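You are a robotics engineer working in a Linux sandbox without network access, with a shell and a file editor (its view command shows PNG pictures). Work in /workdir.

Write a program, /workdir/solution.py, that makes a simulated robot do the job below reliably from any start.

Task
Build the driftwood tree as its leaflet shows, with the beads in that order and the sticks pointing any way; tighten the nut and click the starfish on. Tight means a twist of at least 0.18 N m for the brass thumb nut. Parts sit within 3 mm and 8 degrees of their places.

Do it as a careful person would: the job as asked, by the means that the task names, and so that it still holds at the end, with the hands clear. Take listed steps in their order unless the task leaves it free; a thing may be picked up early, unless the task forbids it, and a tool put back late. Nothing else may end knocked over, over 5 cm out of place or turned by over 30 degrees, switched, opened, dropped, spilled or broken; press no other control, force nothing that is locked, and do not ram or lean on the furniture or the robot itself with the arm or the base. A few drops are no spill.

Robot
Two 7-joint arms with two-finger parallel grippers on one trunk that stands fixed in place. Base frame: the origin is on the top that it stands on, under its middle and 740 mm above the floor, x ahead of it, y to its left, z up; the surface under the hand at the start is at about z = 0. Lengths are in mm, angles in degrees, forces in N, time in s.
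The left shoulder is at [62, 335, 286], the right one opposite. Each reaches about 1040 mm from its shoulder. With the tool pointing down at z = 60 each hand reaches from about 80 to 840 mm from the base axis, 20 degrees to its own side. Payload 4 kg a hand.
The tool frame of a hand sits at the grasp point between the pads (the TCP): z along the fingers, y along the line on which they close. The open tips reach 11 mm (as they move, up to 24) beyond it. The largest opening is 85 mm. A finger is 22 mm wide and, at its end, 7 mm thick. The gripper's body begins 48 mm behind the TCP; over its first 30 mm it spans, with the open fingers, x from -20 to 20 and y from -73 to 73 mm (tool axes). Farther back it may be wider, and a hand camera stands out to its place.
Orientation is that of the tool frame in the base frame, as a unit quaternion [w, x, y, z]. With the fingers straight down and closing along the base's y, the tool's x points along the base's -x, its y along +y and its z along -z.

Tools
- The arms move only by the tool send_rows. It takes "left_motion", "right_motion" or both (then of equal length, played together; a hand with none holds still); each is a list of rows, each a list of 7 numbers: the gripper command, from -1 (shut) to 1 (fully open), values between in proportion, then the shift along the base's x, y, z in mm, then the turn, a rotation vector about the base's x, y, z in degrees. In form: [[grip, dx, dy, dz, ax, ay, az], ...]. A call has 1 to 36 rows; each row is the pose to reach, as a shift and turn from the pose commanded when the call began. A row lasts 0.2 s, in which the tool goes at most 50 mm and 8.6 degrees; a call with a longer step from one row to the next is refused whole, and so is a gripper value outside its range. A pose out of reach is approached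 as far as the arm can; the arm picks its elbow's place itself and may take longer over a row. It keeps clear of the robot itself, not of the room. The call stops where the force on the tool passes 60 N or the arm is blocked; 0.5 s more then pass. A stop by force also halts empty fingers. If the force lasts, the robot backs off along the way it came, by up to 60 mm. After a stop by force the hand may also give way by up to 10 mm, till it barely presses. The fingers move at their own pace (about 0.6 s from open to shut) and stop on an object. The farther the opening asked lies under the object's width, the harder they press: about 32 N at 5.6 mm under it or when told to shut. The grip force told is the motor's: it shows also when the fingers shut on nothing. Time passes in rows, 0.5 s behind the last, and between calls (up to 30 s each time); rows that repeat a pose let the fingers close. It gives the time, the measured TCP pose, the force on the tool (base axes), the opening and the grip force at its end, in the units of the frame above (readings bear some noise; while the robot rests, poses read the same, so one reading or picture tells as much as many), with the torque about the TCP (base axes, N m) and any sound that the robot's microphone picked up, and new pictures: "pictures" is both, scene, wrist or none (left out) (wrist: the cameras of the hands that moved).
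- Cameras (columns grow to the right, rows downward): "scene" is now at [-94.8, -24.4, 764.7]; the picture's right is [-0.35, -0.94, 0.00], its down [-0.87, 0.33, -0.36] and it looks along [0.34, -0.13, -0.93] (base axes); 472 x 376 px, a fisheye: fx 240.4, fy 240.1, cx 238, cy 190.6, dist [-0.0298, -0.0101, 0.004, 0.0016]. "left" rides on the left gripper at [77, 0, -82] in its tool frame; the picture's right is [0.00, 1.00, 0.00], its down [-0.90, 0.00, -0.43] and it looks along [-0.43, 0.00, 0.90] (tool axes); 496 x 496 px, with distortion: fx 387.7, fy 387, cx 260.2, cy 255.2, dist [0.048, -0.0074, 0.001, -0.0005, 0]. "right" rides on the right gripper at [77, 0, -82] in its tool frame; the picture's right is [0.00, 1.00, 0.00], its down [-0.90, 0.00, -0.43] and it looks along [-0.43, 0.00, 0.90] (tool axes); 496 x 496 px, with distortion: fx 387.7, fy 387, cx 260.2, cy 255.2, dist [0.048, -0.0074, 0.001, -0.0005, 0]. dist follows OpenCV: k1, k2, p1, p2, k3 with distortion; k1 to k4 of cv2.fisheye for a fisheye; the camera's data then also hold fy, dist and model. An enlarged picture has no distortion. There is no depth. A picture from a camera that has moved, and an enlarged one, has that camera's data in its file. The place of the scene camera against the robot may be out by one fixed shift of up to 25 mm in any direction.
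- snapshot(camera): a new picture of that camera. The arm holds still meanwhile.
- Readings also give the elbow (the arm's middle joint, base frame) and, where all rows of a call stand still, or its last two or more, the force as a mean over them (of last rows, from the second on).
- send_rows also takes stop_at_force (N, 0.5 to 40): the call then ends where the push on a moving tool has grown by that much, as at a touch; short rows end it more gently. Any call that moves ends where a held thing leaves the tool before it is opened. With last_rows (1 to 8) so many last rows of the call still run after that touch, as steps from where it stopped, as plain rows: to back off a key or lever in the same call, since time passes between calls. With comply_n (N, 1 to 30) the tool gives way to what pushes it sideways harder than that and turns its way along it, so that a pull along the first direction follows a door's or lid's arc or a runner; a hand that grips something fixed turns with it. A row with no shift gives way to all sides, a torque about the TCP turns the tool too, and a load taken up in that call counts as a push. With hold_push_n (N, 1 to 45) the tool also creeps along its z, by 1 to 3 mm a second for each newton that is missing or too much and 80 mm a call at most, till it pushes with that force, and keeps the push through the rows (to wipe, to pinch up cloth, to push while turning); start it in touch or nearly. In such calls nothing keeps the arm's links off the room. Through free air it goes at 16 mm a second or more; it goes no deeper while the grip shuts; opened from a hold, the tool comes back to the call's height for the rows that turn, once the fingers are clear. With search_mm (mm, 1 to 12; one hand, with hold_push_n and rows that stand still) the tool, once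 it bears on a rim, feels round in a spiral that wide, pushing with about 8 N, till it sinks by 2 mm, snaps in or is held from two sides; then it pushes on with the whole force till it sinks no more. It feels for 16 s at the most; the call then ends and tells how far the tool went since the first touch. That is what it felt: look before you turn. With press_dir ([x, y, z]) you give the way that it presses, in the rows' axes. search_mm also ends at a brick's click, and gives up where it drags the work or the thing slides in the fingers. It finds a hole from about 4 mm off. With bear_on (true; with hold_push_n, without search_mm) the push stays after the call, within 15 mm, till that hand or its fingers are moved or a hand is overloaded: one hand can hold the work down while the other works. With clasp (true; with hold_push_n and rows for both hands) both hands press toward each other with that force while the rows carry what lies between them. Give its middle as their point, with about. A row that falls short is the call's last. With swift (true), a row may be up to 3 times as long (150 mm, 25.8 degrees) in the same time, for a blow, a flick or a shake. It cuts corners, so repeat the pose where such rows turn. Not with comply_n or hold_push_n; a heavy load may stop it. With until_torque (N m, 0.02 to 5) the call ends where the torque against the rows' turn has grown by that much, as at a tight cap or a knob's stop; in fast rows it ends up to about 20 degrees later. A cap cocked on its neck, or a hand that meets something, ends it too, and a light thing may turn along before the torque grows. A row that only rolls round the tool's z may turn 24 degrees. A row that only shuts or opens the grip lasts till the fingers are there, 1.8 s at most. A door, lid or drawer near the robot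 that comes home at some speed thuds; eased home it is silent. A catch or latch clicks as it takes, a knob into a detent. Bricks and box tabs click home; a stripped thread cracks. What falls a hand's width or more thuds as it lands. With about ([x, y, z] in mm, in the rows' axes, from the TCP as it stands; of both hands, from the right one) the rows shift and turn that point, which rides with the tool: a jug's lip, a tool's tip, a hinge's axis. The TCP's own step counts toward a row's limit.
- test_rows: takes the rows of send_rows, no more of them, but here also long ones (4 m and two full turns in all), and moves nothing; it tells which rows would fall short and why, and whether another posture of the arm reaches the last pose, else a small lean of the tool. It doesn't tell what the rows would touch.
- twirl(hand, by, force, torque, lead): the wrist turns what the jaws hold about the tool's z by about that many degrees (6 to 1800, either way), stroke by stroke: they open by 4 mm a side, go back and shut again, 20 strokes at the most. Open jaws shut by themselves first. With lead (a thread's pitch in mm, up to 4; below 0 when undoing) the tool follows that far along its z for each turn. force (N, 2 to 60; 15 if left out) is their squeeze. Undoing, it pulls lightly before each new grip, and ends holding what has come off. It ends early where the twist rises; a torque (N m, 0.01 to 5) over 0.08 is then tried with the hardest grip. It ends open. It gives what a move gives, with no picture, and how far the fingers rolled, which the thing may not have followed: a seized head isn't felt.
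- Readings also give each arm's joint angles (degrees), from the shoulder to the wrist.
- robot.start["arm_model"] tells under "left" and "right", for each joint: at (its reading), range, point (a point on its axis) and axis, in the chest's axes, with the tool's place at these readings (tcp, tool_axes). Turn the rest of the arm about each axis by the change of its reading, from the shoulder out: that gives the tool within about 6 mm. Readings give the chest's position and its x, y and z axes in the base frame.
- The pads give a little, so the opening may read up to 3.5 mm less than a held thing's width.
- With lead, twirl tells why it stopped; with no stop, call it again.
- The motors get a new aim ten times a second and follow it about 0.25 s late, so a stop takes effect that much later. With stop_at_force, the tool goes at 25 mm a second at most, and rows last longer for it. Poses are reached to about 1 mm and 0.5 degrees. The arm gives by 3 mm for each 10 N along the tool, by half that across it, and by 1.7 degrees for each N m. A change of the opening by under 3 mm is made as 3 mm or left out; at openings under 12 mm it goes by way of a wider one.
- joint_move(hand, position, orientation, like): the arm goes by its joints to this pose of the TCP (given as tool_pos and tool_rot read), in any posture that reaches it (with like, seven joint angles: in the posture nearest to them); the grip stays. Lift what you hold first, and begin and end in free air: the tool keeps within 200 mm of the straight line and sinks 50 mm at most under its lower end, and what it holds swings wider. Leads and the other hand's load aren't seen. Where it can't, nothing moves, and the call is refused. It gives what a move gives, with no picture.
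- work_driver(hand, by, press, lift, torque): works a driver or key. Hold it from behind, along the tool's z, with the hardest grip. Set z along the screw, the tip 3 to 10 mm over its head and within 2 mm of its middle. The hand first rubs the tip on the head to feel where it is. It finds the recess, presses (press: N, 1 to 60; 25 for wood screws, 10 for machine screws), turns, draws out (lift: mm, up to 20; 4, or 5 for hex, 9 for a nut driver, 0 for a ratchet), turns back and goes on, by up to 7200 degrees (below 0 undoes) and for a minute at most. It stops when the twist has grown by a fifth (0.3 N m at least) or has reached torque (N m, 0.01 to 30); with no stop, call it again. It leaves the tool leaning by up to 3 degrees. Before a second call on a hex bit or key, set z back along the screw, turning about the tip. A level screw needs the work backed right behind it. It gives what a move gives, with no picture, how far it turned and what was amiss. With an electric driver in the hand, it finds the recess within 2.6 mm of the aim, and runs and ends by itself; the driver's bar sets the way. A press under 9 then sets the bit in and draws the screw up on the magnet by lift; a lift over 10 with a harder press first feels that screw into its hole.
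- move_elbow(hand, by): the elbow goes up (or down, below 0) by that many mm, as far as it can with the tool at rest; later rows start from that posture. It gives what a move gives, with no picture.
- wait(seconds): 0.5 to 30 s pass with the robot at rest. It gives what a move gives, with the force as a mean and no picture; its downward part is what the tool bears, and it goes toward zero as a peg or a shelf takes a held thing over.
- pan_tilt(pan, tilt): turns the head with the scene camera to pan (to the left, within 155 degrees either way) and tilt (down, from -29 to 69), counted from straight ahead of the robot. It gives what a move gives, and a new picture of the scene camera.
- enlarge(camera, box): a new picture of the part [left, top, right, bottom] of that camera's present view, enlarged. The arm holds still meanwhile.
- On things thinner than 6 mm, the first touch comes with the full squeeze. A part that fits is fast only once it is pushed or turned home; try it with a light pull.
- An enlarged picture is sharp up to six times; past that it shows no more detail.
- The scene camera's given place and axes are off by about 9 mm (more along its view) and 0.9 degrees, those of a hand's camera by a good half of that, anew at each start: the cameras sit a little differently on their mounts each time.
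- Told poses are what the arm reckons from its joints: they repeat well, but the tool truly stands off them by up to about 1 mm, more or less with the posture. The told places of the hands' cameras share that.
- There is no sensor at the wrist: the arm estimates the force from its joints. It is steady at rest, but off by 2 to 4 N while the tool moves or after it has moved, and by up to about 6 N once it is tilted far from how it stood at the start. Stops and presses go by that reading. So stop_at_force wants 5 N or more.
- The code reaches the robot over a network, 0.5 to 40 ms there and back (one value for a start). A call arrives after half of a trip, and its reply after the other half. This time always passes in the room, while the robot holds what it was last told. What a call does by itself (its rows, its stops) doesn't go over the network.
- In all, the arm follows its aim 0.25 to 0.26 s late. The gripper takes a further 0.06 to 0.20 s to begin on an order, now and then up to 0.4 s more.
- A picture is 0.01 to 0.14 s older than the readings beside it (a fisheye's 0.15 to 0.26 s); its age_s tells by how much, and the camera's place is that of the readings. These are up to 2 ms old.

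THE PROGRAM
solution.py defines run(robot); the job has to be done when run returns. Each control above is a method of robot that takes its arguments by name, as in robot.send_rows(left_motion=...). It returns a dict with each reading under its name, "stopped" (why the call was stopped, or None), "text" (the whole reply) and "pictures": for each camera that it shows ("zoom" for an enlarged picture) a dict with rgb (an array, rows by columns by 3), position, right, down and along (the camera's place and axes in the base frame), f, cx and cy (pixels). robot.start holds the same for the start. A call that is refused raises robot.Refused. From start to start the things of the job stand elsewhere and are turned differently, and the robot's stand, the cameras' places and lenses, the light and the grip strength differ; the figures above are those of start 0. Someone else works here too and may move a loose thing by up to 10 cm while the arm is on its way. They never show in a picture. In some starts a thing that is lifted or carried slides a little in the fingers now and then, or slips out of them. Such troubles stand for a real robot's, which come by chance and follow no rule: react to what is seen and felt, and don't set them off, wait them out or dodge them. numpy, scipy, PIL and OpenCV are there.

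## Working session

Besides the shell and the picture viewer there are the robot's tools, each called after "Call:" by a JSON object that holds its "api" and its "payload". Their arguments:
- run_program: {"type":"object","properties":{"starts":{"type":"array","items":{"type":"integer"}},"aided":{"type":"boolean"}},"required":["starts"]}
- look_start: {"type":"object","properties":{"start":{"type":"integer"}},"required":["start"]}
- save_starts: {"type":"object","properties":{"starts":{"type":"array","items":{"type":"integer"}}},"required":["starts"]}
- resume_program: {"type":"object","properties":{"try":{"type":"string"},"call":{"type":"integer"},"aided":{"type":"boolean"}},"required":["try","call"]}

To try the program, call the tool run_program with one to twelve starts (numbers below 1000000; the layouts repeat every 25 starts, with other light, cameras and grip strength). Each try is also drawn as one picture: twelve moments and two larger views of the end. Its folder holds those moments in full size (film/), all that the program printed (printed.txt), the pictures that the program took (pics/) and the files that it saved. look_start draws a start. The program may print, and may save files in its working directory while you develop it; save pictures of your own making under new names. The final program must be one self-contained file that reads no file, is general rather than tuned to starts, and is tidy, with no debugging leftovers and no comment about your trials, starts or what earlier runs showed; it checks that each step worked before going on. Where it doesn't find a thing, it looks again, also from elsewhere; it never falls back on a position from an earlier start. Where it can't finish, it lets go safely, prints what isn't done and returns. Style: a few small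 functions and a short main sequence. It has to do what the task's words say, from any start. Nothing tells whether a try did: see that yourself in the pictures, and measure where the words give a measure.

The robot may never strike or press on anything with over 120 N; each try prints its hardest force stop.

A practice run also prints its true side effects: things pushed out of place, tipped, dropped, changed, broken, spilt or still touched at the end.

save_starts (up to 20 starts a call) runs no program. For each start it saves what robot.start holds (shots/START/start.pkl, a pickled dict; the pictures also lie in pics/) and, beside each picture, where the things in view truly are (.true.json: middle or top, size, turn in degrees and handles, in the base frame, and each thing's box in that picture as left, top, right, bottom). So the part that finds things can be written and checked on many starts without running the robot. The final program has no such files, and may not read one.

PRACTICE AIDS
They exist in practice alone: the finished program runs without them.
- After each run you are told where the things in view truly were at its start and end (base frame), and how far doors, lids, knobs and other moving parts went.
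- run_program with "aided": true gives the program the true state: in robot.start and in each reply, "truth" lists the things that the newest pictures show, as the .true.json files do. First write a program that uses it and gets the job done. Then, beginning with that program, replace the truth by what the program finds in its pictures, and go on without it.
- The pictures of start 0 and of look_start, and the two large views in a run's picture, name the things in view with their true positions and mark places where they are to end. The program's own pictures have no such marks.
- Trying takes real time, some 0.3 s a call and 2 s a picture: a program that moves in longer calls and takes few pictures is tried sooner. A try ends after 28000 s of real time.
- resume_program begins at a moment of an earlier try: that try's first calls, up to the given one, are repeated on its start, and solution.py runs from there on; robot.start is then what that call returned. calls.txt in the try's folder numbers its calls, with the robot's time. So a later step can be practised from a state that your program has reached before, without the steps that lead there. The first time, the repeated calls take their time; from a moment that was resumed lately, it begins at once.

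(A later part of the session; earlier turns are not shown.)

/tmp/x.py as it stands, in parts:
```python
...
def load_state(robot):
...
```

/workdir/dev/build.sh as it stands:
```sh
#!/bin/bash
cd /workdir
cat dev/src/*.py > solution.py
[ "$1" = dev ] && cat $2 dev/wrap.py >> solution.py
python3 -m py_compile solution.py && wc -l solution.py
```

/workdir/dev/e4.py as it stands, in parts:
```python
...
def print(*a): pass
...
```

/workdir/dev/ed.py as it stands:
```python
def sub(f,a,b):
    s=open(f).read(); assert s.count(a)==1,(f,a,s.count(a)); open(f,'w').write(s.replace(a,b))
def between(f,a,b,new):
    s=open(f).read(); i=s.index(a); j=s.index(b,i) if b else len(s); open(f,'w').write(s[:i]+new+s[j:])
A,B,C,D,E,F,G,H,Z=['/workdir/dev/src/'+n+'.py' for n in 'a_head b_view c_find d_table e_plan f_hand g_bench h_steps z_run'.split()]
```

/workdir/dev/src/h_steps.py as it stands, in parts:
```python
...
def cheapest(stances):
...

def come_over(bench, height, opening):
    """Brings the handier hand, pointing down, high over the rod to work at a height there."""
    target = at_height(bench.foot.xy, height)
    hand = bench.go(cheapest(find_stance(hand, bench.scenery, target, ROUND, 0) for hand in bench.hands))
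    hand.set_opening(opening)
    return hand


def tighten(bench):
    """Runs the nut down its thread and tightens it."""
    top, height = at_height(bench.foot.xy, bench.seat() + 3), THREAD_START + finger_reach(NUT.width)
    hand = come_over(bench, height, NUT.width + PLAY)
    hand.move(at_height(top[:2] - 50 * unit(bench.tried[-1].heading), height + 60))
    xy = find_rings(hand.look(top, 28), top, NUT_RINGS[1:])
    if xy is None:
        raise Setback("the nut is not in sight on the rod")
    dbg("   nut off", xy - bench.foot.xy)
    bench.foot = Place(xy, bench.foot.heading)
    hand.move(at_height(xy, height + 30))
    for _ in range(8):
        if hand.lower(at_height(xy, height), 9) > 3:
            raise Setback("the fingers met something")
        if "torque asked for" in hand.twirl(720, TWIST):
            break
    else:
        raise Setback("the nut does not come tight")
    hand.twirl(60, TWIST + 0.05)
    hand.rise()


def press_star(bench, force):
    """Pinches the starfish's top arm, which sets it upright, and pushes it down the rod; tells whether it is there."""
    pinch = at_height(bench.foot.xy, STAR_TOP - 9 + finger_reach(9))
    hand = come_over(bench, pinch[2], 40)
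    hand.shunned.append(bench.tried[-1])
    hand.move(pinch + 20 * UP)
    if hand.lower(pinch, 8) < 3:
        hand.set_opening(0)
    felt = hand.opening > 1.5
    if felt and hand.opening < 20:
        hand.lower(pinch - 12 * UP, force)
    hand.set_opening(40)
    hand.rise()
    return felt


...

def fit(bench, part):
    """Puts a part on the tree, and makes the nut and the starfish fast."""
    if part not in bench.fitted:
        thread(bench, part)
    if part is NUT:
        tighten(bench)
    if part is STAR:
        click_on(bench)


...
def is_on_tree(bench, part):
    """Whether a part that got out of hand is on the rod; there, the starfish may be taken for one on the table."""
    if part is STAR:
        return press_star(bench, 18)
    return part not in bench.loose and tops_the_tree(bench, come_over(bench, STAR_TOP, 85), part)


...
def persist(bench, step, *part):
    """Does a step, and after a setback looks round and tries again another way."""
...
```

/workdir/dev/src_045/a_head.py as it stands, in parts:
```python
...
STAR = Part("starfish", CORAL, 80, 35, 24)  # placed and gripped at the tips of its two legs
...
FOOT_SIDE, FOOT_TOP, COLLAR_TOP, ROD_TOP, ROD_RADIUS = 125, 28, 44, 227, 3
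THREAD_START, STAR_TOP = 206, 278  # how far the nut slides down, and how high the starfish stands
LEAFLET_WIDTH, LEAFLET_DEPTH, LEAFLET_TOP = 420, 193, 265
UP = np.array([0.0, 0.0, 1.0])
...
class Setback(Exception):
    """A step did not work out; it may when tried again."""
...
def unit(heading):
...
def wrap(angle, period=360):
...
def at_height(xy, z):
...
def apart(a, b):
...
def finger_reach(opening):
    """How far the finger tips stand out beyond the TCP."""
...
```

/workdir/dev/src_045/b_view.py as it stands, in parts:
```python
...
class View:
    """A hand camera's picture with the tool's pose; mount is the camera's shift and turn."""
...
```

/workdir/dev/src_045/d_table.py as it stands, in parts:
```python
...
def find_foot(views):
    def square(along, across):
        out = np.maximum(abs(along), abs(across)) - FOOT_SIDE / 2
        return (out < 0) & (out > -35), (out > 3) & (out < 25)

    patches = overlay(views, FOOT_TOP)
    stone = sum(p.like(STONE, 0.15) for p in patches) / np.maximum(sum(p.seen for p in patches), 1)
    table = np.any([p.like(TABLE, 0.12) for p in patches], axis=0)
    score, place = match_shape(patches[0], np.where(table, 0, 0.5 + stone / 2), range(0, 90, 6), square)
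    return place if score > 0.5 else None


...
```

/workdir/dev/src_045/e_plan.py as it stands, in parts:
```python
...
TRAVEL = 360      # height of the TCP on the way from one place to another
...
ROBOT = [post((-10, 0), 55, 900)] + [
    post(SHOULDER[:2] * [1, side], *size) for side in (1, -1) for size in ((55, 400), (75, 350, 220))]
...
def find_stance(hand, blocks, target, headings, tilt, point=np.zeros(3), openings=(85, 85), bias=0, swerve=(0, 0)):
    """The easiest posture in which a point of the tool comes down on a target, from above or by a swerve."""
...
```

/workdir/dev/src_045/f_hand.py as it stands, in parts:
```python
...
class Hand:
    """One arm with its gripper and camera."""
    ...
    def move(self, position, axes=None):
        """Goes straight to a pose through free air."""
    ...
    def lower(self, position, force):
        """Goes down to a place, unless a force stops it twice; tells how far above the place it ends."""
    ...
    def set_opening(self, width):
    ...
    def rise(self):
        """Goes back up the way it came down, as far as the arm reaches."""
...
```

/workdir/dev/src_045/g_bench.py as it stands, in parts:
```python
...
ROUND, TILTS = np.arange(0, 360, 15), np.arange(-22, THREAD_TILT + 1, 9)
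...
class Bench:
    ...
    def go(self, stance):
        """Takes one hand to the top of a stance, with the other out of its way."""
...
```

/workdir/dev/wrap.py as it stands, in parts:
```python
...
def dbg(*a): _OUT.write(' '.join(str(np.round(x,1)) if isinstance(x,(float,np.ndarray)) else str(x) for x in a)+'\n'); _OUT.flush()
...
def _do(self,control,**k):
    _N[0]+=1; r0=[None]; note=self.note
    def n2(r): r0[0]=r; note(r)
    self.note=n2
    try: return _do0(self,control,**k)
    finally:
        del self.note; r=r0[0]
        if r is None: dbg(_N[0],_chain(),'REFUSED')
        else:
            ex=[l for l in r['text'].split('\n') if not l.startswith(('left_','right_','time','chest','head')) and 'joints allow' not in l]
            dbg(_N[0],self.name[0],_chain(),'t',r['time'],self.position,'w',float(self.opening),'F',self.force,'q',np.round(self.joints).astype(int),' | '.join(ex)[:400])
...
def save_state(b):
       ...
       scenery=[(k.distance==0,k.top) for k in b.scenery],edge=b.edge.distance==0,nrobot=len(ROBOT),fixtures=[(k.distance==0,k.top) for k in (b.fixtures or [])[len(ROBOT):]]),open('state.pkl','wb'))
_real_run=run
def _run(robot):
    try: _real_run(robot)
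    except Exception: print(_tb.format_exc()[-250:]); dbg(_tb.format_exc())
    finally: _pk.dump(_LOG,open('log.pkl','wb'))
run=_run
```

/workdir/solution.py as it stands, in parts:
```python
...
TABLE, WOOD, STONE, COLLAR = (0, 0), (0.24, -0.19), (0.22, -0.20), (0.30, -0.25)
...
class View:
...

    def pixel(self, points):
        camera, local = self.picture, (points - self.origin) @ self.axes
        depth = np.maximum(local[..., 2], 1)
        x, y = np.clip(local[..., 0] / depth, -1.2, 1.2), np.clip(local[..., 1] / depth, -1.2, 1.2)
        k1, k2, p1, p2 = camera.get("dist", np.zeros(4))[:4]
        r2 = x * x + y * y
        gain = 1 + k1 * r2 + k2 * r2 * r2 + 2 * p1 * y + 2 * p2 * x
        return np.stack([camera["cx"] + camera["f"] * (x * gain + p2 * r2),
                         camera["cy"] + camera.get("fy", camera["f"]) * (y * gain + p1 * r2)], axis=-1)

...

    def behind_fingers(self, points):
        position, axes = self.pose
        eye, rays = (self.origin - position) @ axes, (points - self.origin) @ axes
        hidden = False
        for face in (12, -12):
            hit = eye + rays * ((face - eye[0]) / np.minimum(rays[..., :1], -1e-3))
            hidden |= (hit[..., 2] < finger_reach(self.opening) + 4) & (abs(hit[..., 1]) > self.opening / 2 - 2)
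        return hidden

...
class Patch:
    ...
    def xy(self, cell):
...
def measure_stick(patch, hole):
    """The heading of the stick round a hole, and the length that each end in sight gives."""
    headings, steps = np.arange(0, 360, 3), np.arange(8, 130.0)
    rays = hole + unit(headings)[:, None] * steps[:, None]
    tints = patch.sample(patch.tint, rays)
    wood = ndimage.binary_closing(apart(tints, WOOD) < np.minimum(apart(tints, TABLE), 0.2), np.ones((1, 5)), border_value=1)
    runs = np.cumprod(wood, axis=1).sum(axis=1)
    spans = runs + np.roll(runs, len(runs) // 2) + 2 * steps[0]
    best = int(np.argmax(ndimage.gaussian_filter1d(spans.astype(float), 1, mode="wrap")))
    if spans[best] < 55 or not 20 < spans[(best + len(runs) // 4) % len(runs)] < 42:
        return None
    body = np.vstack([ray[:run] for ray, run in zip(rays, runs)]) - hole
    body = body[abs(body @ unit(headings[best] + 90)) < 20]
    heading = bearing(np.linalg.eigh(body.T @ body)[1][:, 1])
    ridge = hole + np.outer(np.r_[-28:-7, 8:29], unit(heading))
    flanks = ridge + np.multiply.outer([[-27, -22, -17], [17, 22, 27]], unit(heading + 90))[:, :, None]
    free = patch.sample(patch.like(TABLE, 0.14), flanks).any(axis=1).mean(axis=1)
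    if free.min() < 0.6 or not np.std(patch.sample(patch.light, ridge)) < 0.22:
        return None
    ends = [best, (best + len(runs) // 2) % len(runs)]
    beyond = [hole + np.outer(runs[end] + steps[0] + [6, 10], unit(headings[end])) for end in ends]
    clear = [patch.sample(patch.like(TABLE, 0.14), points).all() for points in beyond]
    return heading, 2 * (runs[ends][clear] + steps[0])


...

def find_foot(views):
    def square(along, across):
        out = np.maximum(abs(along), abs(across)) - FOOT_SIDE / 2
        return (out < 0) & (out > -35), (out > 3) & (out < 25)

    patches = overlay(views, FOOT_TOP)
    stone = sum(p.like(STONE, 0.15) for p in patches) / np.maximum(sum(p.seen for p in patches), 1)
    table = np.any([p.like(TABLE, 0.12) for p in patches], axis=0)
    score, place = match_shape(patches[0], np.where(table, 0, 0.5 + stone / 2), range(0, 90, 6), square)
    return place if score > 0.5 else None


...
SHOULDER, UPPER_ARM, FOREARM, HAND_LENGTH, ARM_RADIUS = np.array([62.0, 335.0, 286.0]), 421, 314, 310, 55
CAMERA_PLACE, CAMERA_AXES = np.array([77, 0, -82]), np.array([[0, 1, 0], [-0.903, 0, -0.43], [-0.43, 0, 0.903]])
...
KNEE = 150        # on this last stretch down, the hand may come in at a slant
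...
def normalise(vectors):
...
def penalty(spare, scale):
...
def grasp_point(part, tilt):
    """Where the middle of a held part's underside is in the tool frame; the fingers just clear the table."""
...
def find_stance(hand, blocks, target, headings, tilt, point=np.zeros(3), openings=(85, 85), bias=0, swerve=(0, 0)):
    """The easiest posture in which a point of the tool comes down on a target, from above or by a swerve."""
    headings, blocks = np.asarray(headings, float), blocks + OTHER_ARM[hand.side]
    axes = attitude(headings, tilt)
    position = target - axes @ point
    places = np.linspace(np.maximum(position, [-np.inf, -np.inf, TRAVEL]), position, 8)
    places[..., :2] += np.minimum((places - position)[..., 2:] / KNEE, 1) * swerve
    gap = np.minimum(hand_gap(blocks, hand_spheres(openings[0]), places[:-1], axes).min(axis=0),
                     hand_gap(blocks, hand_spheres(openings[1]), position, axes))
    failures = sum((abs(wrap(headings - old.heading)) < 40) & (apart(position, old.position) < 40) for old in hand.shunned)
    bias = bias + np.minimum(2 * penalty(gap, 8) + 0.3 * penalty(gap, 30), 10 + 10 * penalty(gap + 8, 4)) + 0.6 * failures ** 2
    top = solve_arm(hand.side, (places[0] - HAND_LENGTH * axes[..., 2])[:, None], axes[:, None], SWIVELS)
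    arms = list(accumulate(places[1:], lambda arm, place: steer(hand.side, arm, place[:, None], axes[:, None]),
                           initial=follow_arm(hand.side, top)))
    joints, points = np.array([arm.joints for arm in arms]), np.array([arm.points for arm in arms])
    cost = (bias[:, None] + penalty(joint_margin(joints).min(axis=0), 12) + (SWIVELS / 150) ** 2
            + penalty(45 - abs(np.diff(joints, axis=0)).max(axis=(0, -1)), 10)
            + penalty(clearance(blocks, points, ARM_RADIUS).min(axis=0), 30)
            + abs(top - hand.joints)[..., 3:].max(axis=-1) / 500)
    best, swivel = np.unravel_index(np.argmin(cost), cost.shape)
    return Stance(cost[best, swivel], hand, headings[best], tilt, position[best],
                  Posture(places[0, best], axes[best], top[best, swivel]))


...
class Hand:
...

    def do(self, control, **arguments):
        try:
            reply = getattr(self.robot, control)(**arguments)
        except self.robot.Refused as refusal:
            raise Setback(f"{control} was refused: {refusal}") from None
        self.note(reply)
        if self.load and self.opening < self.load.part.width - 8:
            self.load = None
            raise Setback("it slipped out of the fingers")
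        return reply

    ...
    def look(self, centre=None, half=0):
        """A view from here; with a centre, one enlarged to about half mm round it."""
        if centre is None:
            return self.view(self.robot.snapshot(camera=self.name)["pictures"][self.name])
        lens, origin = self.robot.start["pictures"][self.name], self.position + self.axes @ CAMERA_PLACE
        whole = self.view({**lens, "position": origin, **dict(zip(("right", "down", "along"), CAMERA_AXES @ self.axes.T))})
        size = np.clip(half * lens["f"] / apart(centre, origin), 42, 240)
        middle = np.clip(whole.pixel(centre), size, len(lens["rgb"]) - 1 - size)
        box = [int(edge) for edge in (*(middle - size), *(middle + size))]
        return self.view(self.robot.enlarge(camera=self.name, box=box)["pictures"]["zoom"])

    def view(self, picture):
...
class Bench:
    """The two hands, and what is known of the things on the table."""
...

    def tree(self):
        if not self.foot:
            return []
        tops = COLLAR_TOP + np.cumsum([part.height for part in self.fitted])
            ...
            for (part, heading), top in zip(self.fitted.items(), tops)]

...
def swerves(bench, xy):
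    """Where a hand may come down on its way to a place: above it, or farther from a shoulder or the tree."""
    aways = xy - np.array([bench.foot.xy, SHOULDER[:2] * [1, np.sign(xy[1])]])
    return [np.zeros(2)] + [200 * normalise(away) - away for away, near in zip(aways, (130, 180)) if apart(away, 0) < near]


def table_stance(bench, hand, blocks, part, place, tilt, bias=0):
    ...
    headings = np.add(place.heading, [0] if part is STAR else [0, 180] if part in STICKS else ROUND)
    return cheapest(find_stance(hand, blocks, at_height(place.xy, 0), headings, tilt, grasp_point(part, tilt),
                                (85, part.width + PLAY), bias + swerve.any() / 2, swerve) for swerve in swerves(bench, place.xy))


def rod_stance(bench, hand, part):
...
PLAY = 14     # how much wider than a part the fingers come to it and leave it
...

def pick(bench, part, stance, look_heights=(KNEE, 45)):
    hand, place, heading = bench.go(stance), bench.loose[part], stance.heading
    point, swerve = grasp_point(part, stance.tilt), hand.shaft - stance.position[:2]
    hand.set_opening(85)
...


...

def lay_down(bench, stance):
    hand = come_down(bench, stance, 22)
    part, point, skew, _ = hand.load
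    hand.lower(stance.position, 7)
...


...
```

Call:
{"api": "resume_program", "payload": {"try": "045_start508", "call": 496, "aided": true}}

```text
start 508: the program ran to its end; ended at 1150 s after 68 calls; force stops 0; side effects: none; picture: runs/048_start508/film.png
truly, at the start (base frame, mm): stone foot middle [280.0, -57.0, 114.0], turned -115.0 degrees; longest driftwood stick middle [490.0, 166.0, 8.0], turned -171.0 degrees; green sea glass bead middle [491.0, -211.0, 6.0], turned 10.0 degrees; long driftwood stick middle [268.0, -277.0, 8.0], turned -92.0 degrees; blue sea glass bead middle [261.0, -409.0, 6.0], turned -115.0 degrees; longish driftwood stick middle [174.0, 126.0, 8.0], turned -111.0 degrees; white sea glass bead middle [374.0, -258.0, 6.0], turned 149.0 degrees; shortish driftwood stick middle [156.0, -284.0, 8.0], turned -85.0 degrees; brown sea glass bead middle [424.0, -268.0, 6.0], turned 56.0 degrees; short driftwood stick middle [283.0, 208.0, 8.0], turned 75.0 degrees; teal sea glass bead middle [509.0, -377.0, 6.0], turned 0.0 degrees; shortest driftwood stick middle [425.0, -40.0, 8.0], turned -113.0 degrees; brass thumb nut middle [321.0, -258.0, 6.0], turned -125.0 degrees; starfish topper middle [433.0, -371.0, 8.0], turned 50.0 degrees; driftwood tree leaflet middle [635.0, -160.0, 133.0], turned -90.0 degrees
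truly, at the end (base frame, mm): stone foot middle [280.0, -57.0, 114.0], turned -114.0 degrees; longest driftwood stick middle [280.0, -57.0, 52.0], turned -44.0 degrees; long driftwood stick middle [280.0, -57.0, 80.0], turned -44.0 degrees; longish driftwood stick middle [280.0, -56.0, 108.0], turned 60.0 degrees; shortish driftwood stick middle [281.0, -57.0, 136.0], turned -119.0 degrees; short driftwood stick middle [279.0, -58.0, 164.0], turned -119.0 degrees; shortest driftwood stick middle [279.0, -57.0, 192.0], turned -135.0 degrees; brass thumb nut middle [280.0, -57.0, 205.0], turned -102.0 degrees; starfish topper middle [280.0, -57.0, 246.0], turned -160.0 degrees; keeper cottage middle [270.0, 535.0, 19.0], turned -90.0 degrees
Place(xy=array([279.45304503, -58.0505825 ]), heading=66)
heading 66 gap -0.4 w 51.9 [0.  2.8 1.1]
  [([280.0, -57.0, 114.0], -115.0, 0), ([280.0, -56.0, 248.0], -49.0, 0)]
heading 156 gap 0.1 w 9.2 [0.4 2.3 1.4]
  [([280.0, -57.0, 114.0], -115.0, 0), ([280.0, -57.0, 248.0], -24.0, 0)]
heading 201 gap -0.2 w 9.2 [-1.9  2.3  1.2]
  [([280.0, -57.0, 114.0], -115.0, 0), ([281.0, -57.0, 248.0], 21.0, 0)]
heading 236 gap -0.6 w 9.2 [-0.4  1.4 -0.6]
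  [([280.0, -57.0, 114.0], -115.0, 0), ([280.0, -57.0, 248.0], 56.0, 0)]
heading 291 gap 0.0 w 9.2 [0.3 0.2 0.2]
  [([280.0, -57.0, 114.0], -115.0, 0), ([280.0, -57.0, 248.0], 111.0, 0)]
heading 336 gap -0.3 w 9.2 [0.  2.2 0.3]
 pushed [279.4 -56.9 271.4] snap 8.8
  [([280.0, -57.0, 114.0], -115.0, 0), ([280.0, -57.0, 247.0], 156.0, 0)]
heading 381 gap 0.0 w 9.2 [-1.1  4.1 -0.4]
  [([280.0, -57.0, 114.0], -114.0, 0), ([280.0, -57.0, 246.0], -160.0, 0)]
```

```bash
cd /workdir; cat > dev/edit1.py <<'E'
from ed import *
between(H,'def press_star(bench, force):','def fit(bench, part):','''def press_star(bench, side, force):
    """Pinches the starfish's faces, which sets it upright and along a side of the foot, and pushes it down the rod.

    Tells whether it is there. One that stands edge on to the fingers does not turn, and is not pushed.
    """
    pinch = at_height(bench.foot.xy, STAR_GRIP + finger_reach(STAR_THICKNESS))
    hand = come_over(bench, pinch[2], 75, bench.foot.heading + 90 * side, 50 * abs(unit(ROUND)[:, 1]))
    hand.move(pinch + 32 * UP)
    if hand.lower(pinch, 8) < 3:
        hand.set_opening(0)
    width = hand.opening
    if abs(width - STAR_THICKNESS) < 5:
        hand.lower(pinch - 8 * UP, force)
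    hand.set_opening(75)
    hand.rise()
    return width > STAR_THICKNESS / 2


def click_on(bench):
    """Presses the starfish home, from another side and harder each time, till it clicks."""
    nearest = 1 + round((bench.fitted[STAR] - bench.foot.heading) / 90)
    for side, force in enumerate((18, 22, 26, 30, 34), nearest):
        if not press_star(bench, side, force):
            raise Setback("it is not felt on the rod")
        if any("snap" in hand.heard for hand in bench.hands):
            return
    raise Setback("it does not click")


''')
sub(H,'press_star(bench, 18)','press_star(bench, 0, 18)')
between(H,'def come_over(','def tighten(','''def come_over(bench, height, opening, heading=0, bias=0):
    """Brings the handier hand, pointing down, high over the rod to work at a height there."""
    target = at_height(bench.foot.xy, height)
    hand = bench.go(cheapest(find_stance(h, bench.scenery, target, heading + ROUND, 0, bias=bias) for h in bench.hands))
    hand.set_opening(opening)
    return hand


''')
sub(H,'come_over(bench, STAR_TOP, 85)','come_over(bench, TRAVEL, 85)')
sub(A,'THREAD_START, STAR_TOP = 206, 278  # how far the nut slides down, and how high the starfish stands','THREAD_START = 206  # how far the nut slides down the rod\nSTAR_GRIP, STAR_THICKNESS = 250, 9  # where the finger tips take the starfish on the rod, and what they find')
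sub(D,'range(0, 90, 6)','range(0, 90, 2)')
E
python3 dev/edit1.py; grep -n STAR_TOP dev/src/*; cat > dev/t_head.py <<'E'
import pickle,glob,sys,json,time
exec(''.join(open(f).read() for f in sorted(glob.glob('/workdir/dev/src/*.py'))))
from multiprocessing import Pool
def one(d):
    n=int(d.split('start')[1])%25
    f=glob.glob(f'/workdir/shots/{n}/pics/*.true.json')
    T=[t for g in f for t in json.load(open(g))['things'] if t['name']=='stone foot']
    if not T: return d,None
    L=[e for e in pickle.load(open(d+'/log.pkl','rb'))]
    groups=[[]]
    for e in L:
        if e['tag'].startswith('tour'): groups[-1].append(e)
        elif groups[-1]: groups.append([])
    mounts={e['hand']:(e['tint'],e['mount']) for e in L}; out=[]
    for g in groups:
        if g:
            p=find_foot([View(e['picture'],e['pose'],e['opening'],*mounts[e['hand']]) for e in g])
            out.append('%d@%d%s'%(wrap(p.heading-T[0]['yaw'],90),g[0]['n'],'*' if apart(p.xy,T[0]['centre'][:2])>10 else '') if p else 'none')
    return d.split('start')[1],out
with Pool(4) as P: print(*['%s:%s'%(a,' '.join(b or [])) for a,b in P.map(one,sorted(glob.glob('/workdir/runs/04[25]*')+glob.glob('/workdir/runs/03[67]*')))],sep=' | ')
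class R: pass
def mk(name):
    h=Hand.__new__(Hand); h.name=name; h.side=1 if name=='left' else -1; h.shunned=[]; h.joints=np.array([-8,-14,31,94,-1,75,20.]); return h
H=[mk('left'),mk('right')]; bad=[]
for x in (150,175,200,260,330,420,480):
  for y in (-480,-410,-335,-280,-150,0,50,110,200):
    for hd in range(0,180,15):
        s=cheapest(find_stance(h,ROBOT,np.array([x,y,274.]),hd+ROUND,0,bias=50*abs(unit(ROUND)[:,1])) for h in H)
        if s.cost>4: bad.append((x,y,hd,round(s.cost,1),int(wrap(s.heading-hd,180))))
print(len(bad),bad[:40])
E
cd dev; time python3 t_head.py
```

```text
308:-1@6 | 311:0@6 0@415 | 319:1@6 1@75 1@223 1@281 | 321:-3@6 -3@141 -3@439 -3@476 | 322:1@6 1@38* | 324:2@6 | 329:1@6 1@46 -1@417 -1@453 | 333:-1@5 | 334:2@6 2@352 2@436 | 336:0@6 0@455 | 339:-1@6 | 344:1@6 1@324 | 350:-3@6 | 351:-1@6 -1@178 -1@326 -1@411 | 353:1@5 1@480 | 358:-1@6 | 359:2@6 2@194 2@348 2@456 2@514 | 360:1@6 | 362:0@5 | 363:0@6 0@203 0@473 0@515 | 364:-1@6 | 366:-1@6 3@220 3@448 | 369:1@6 -1@121 -1@151 -1@290 | 372:1@6 1@63 1@120 1@177 1@234 1@291 1@348 1@405 1@462 1@519 1@576 1@633 | 402:1@5 | 404:-1@6 -1@426 | 405:1@6 | 406:0@6 4@36* 0@105* 0@309* 4@362* | 407:0@6 0@502 0@586 0@670 0@756 0@841 0@926 0@1011 0@1097 0@1158 0@1242 0@1327 | 411:0@6 0@78 | 415:1@6 | 417:0@6 -2@38* | 418:-3@6 1@330 | 420:-2@6 | 422:1@6 | 423:0@6 | 500:-3@6 | 501:-1@6 | 503:1@6 | 507:0@6 | 508:-1@6 -1@500 | 509:2@6 2@43* 2@160* 2@441* 2@477* 2@612* 2@689* | 510:-3@6 | 512:0@6 2@241 | 513:0@6 0@143 | 514:-1@6 | 516:-1@6 1@363 | 519:1@6
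61 [(150, -410, 0, np.float64(14.5), 0), (150, -410, 15, np.float64(27.4), -15), (150, -410, 30, np.float64(39.5), -30), (150, -410, 45, np.float64(49.9), -45), (150, -410, 60, np.float64(47.3), 45), (150, -410, 75, np.float64(36.9), 30), (150, -410, 90, np.float64(24.9), 15), (150, -410, 105, np.float64(11.9), 0), (150, -410, 120, np.float64(12.6), 0), (150, -410, 135, np.float64(12.5), 0), (150, -410, 150, np.float64(12.5), 0), (150, -410, 165, np.float64(12.4), 0), (150, -335, 0, np.float64(inf), 0), (150, -335, 15, np.float64(inf), 0), (150, -335, 30, np.float64(inf), 0), (150, -335, 45, np.float64(inf), 0), (150, -335, 60, np.float64(inf), 0), (150, -335, 75, np.float64(inf), 0), (150, -335, 90, np.float64(inf), 0), (150, -335, 105, np.float64(inf), 0), (150, -335, 120, np.float64(inf), 0), (150, -335, 135, np.float64(inf), 0), (150, -335, 150, np.float64(inf), 0), (150, -335, 165, np.float64(inf), 0), (150, -280, 0, np.float64(63.3), 60), (150, -280, 15, np.float64(55.4), 45), (150, -280, 30, np.float64(45.0), 30), (150, -280, 45, np.float64(32.9), 15), (150, -280, 60, np.float64(20.0), 0), (150, -280, 75, np.float64(32.9), -15), (150, -280, 90, np.float64(45.0), -30), (150, -280, 105, np.float64(55.4), -45), (150, -280, 120, np.float64(63.3), -60), (150, -280, 135, np.float64(68.3), -75), (150, -280, 150, np.float64(70.0), -90), (150, -280, 165, np.float64(68.3), 75), (175, -410, 30, np.float64(13.4), 0), (175, -410, 45, np.float64(26.3), -30), (175, -410, 60, np.float64(27.7), 30), (175, -410, 75, np.float64(15.6), 15)]
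real	2m5.828s
user	3m10.664s
sys	0m24.011s
```

```bash
cd /workdir; cat > dev/e_click.py <<'E'
def run(robot):
    b=load_state(robot); b.fitted.setdefault(STAR,300)
    for h in b.hands:
        if h.position[2] < 340: h.set_opening(20); h.rise()
    try: persist(b,fit,STAR)
    except Setback as e: print('Stopped',e)
    print([(s.hand.name,s.heading) for s in b.tried])
    persist(b,withdraw); save_state(b)
E
dev/x.sh dev/e_click.py 042_start407; grep -m1 "set_opening<come_over<click_on" runs/045_start516/dev.txt | cut -c1-10;  grep "rise<thread" runs/045_start516/dev.txt | tail -1 | cut -c1-30
```

```text
1312 solution.py
557 r set_
553 l rise<thread<fit<persist 
```

Call:
{"api": "resume_program", "payload": {"try": "042_start407", "call": 497}}

```text
start 407: the program ran to its end; ended at 1051 s after 15 calls; force stops 0; side effects: none; picture: runs/049_start407/film.png
truly, at the start (base frame, mm): stone foot middle [337.0, -13.0, 114.0], turned -104.0 degrees; longest driftwood stick middle [446.0, 344.0, 8.0], turned 80.0 degrees; green sea glass bead middle [435.0, -378.0, 6.0], turned 90.0 degrees; long driftwood stick middle [304.0, -226.0, 8.0], turned -90.0 degrees; blue sea glass bead middle [445.0, -299.0, 6.0], turned -37.0 degrees; longish driftwood stick middle [206.0, 204.0, 8.0], turned 64.0 degrees; shortish driftwood stick middle [192.0, -83.0, 8.0], turned 85.0 degrees; brown sea glass bead middle [223.0, -258.0, 6.0], turned 5.0 degrees; short driftwood stick middle [342.0, 181.0, 8.0], turned 130.0 degrees; teal sea glass bead middle [470.0, -63.0, 6.0], turned -92.0 degrees; shortest driftwood stick middle [301.0, 339.0, 8.0], turned -25.0 degrees; brass thumb nut middle [489.0, -170.0, 6.0], turned 87.0 degrees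; starfish topper middle [402.0, -221.0, 8.0], turned 75.0 degrees; driftwood tree leaflet middle [608.0, 77.0, 133.0], turned -89.0 degrees
truly, at the end (base frame, mm): stone foot middle [337.0, -13.0, 114.0], turned -104.0 degrees; longest driftwood stick middle [336.0, -12.0, 52.0], turned -120.0 degrees; long driftwood stick middle [337.0, -12.0, 80.0], turned -75.0 degrees; blue sea glass bead middle [337.0, -13.0, 94.0], turned -6.0 degrees; longish driftwood stick middle [337.0, -11.0, 108.0], turned 75.0 degrees; shortish driftwood stick middle [338.0, -13.0, 136.0], turned -120.0 degrees; brown sea glass bead middle [336.0, -13.0, 150.0], turned 36.0 degrees; short driftwood stick middle [337.0, -12.0, 164.0], turned 60.0 degrees; teal sea glass bead middle [337.0, -12.0, 178.0], turned -140.0 degrees; shortest driftwood stick middle [337.0, -11.0, 192.0], turned 59.0 degrees; brass thumb nut middle [337.0, -13.0, 205.0], turned 98.0 degrees; starfish topper middle [337.0, -13.0, 247.0], turned -101.0 degrees; palm trunk middle [260.0, 545.0, 37.0], turned -90.0 degrees; palm trunk middle [260.0, 485.0, 37.0], turned -90.0 degrees
[('right', np.float64(438.0))]
```

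```bash
cd /workdir; cp -r dev/src dev/src_dbg; sed -i '/^ *dbg(/d; /^ *save_state(bench)/d' dev/src/*.py
python3 - <<'E'
s=open('/workdir/dev/wrap.py').read()
s=s.replace("_real_run=run\n","""_B=[]; _binit=Bench.__init__
def _bi(self,*a): _binit(self,*a); _B.append(self)
Bench.__init__=_bi
def _trace(name):
    f=globals()[name]
    def g(*a):
        r=f(*a); dbg('   ',name,*([r[1]] if name=='sight_rod' else r if name=='fit_mount' else [r])); return r
    globals()[name]=g
for _n in ('fit_mount','find_hole','sight_rod','tops_the_tree','find_rings','press_star'): _trace(_n)
_real_run=run
""").replace("    finally: _pk.dump(_LOG,open('log.pkl','wb'))","    finally:\n        _pk.dump(_LOG,open('log.pkl','wb')); save_state(_B[-1])")
open('/workdir/dev/wrap.py','w').write(s)
E
cat dev/build.sh; dev/build.sh; python3 -m pyflakes solution.py 2>&1 | head; awk 'length>120 {print FILENAME":"FNR": "length}' dev/src/*.py; python3 - <<'E'
import ast,re,collections
src=open('/workdir/solution.py').read(); t=ast.parse(src)
names=collections.Counter(re.findall(r'[A-Za-z_]\w*',src))
print('once:',[n.id for n in ast.walk(t) if isinstance(n,ast.Name) and isinstance(n.ctx,ast.Store) and names[n.id]==1]+[n.name for n in ast.walk(t) if isinstance(n,(ast.FunctionDef,ast.ClassDef)) and names[n.name]==1])
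fs=[(n.end_lineno-n.lineno+1,n.name) for n in ast.walk(t) if isinstance(n,ast.FunctionDef)]
print(len(fs),sorted(fs)[-12:])
print('nodoc',[n.name for n in ast.walk(t) if isinstance(n,ast.FunctionDef) and not ast.get_docstring(n) and n.end_lineno-n.lineno>5])
E
grep -n -B3 -A3 "^# -----" solution.py | cut -c1-60 | grep -c '^[0-9]*-$'
```

```text
#!/bin/bash
cd /workdir
cat dev/src/*.py > solution.py
[ "$1" = dev ] && cat $2 dev/wrap.py >> solution.py
python3 -m py_compile solution.py && wc -l solution.py
1233 solution.py
python3.13: No module named pyflakes
dev/src/c_find.py:25: 125
dev/src/e_plan.py:148: 123
dev/src/e_plan.py:149: 127
dev/src/f_hand.py:113: 123
dev/src/h_steps.py:20: 123
dev/src/h_steps.py:27: 129
once: []
126 [(15, 'lay_stance'), (15, 'solve_arm'), (15, 'take_stock'), (16, 'press_star'), (17, 'fetch'), (17, 'hopping_way'), (18, 'thread'), (19, 'name_part'), (19, 'tighten'), (21, 'pick'), (22, 'find_stance'), (23, 'measure_stick')]
nodoc ['find_foot', 'pick', 'lay_down', 'run', 'pixel', 'behind_fingers', '__init__', '__init__', 'note', 'do', 'tree']
28
```

```bash
cd /workdir; cat > dev/edit1.py <<'E'
from ed import *
sub(C,'''    wood = ndimage.binary_closing(apart(tints, WOOD) < np.minimum(apart(tints, TABLE), 0.2), np.ones((1, 5)), border_value=1)
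    runs = np.cumprod(wood, axis=1).sum(axis=1)
''','''    wood = apart(tints, WOOD) < np.minimum(apart(tints, TABLE), 0.2)
    runs = np.cumprod(ndimage.binary_closing(wood, np.ones((1, 5)), border_value=1), axis=1).sum(axis=1)
''')
sub(E,'''    failures = sum((abs(wrap(headings - old.heading)) < 40) & (apart(position, old.position) < 40) for old in hand.shunned)
    bias = bias + np.minimum(2 * penalty(gap, 8) + 0.3 * penalty(gap, 30), 10 + 10 * penalty(gap + 8, 4)) + 0.6 * failures ** 2
''','''    bias = bias + np.minimum(2 * penalty(gap, 8) + 0.3 * penalty(gap, 30), 10 + 10 * penalty(gap + 8, 4))
    bias += 0.6 * sum((abs(wrap(headings - failed.heading)) < 40) & (apart(position, failed.position) < 40)
                      for failed in hand.shunned) ** 2
''')
sub(F,'''        whole = self.view({**lens, "position": origin, **dict(zip(("right", "down", "along"), CAMERA_AXES @ self.axes.T))})
''','''        right, down, along = CAMERA_AXES @ self.axes.T
        whole = self.view({**lens, "position": origin, "right": right, "down": down, "along": along})
''')
sub(H,'''    aways = xy - np.array([bench.foot.xy, SHOULDER[:2] * [1, np.sign(xy[1])]])
    return [np.zeros(2)] + [200 * normalise(away) - away for away, near in zip(aways, (130, 180)) if apart(away, 0) < near]
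''','''    hazards = (xy - bench.foot.xy, 130), (xy - SHOULDER[:2] * [1, np.sign(xy[1])], 180)
    return [np.zeros(2)] + [200 * normalise(away) - away for away, near in hazards if apart(away, 0) < near]
''')
sub(H,'''    return cheapest(find_stance(hand, blocks, at_height(place.xy, 0), headings, tilt, grasp_point(part, tilt),
                                (85, part.width + PLAY), bias + swerve.any() / 2, swerve) for swerve in swerves(bench, place.xy))
''','''    return cheapest(find_stance(hand, blocks, at_height(place.xy, 0), headings, tilt, grasp_point(part, tilt),
                                (85, part.width + PLAY), bias + swerve.any() / 2, swerve)
                    for swerve in swerves(bench, place.xy))
''')
sub(D,'''def find_foot(views):
''','''def find_foot(views):
    """The place of the stone foot: a square that is the table's colour in no view, or None."""
''')
sub(H,'''look_heights=(KNEE, 45)):
''','''look_heights=(KNEE, 45)):
    """Comes down on a part, aiming anew after each look, and grips and lifts it."""
''')
sub(H,'''def lay_down(bench, stance):
''','''def lay_down(bench, stance):
    """Sets the held part on the table, and lets go of it."""
''')
sub(B,'''    def pixel(self, points):
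''','''    def pixel(self, points):
        """Where points of the room are in the picture."""
''')
sub(B,'''    def behind_fingers(self, points):
''','''    def behind_fingers(self, points):
        """Which points the hand's own fingers hide."""
''')
sub(F,'''    def do(self, control, **arguments):
''','''    def do(self, control, **arguments):
        """Calls a control of the robot, takes in the readings, and checks that the load is still held."""
''')
sub(G,'''    def tree(self):
''','''    def tree(self):
        """The foot, the rod and the parts on it, as things in the way."""
''')
s=open(A).read().rstrip('\n')+'\n'; open(A,'w').write(s)
for f in (B,C,D,E,F,G,H,Z):
    s=open(f).read().strip('\n'); open(f,'w').write('\n\n'+s+'\n')
E
python3 dev/edit1.py; dev/build.sh; awk 'length>120' solution.py; python3 - <<'E'
import re,glob,numpy as np
out=[]
for f in sorted(glob.glob('/workdir/runs/0[34]*/dev.txt')):
    if int(f.split('/')[-2][:3]) not in (33,36,37,42,45): continue
    L=open(f).read().split('\n'); rod=None
    for i,l in enumerate(L):
        if 'come_over' in l or 'start_on_rod' in l or 'circle_rod' in l:
            m=re.search(r't \S+ \[([^\]]*)\]',l)
            if m: rod=np.array(m[1].split(),float)[:2]
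        if 'slipped' in l:
            m=re.search(r't \S+ \[([^\]]*)\]',L[i+1]); p=np.array(m[1].split(),float)
            out.append((int(np.hypot(*(p[:2]-rod))),int(p[2]),L[i+1].split()[2].split('<')[0]))
print(len(out),sorted(out))
E
```

```text
1243 solution.py
37 [(119, 383, 'hop'), (124, 359, 'hop'), (125, 164, 'rise'), (132, 164, 'rise'), (135, 360, 'rise'), (151, 444, 'hop'), (185, 367, 'hop'), (197, 122, 'rise'), (211, 136, 'move'), (214, 138, 'rise'), (221, 297, 'rise'), (223, 345, 'rise'), (225, 388, 'hop'), (231, 146, 'rise'), (233, 360, 'hop'), (235, 144, 'move'), (237, 130, 'move'), (239, 359, 'hop'), (269, 361, 'hop'), (271, 353, 'move'), (289, 50, 'move'), (296, 226, 'move'), (299, 364, 'hop'), (301, 124, 'rise'), (305, 130, 'rise'), (346, 365, 'hop'), (347, 360, 'rise'), (356, 121, 'rise'), (357, 50, 'move'), (384, 192, 'move'), (391, 142, 'rise'), (418, 130, 'rise'), (455, 129, 'rise'), (469, 353, 'rise'), (526, 136, 'move'), (531, 461, 'hop'), (541, 354, 'hop')]
```

```bash
cd /workdir; dev/build.sh dev; rm -rf dev/src_050; cp -r dev/src dev/src_050
```

```text
1303 solution.py
```

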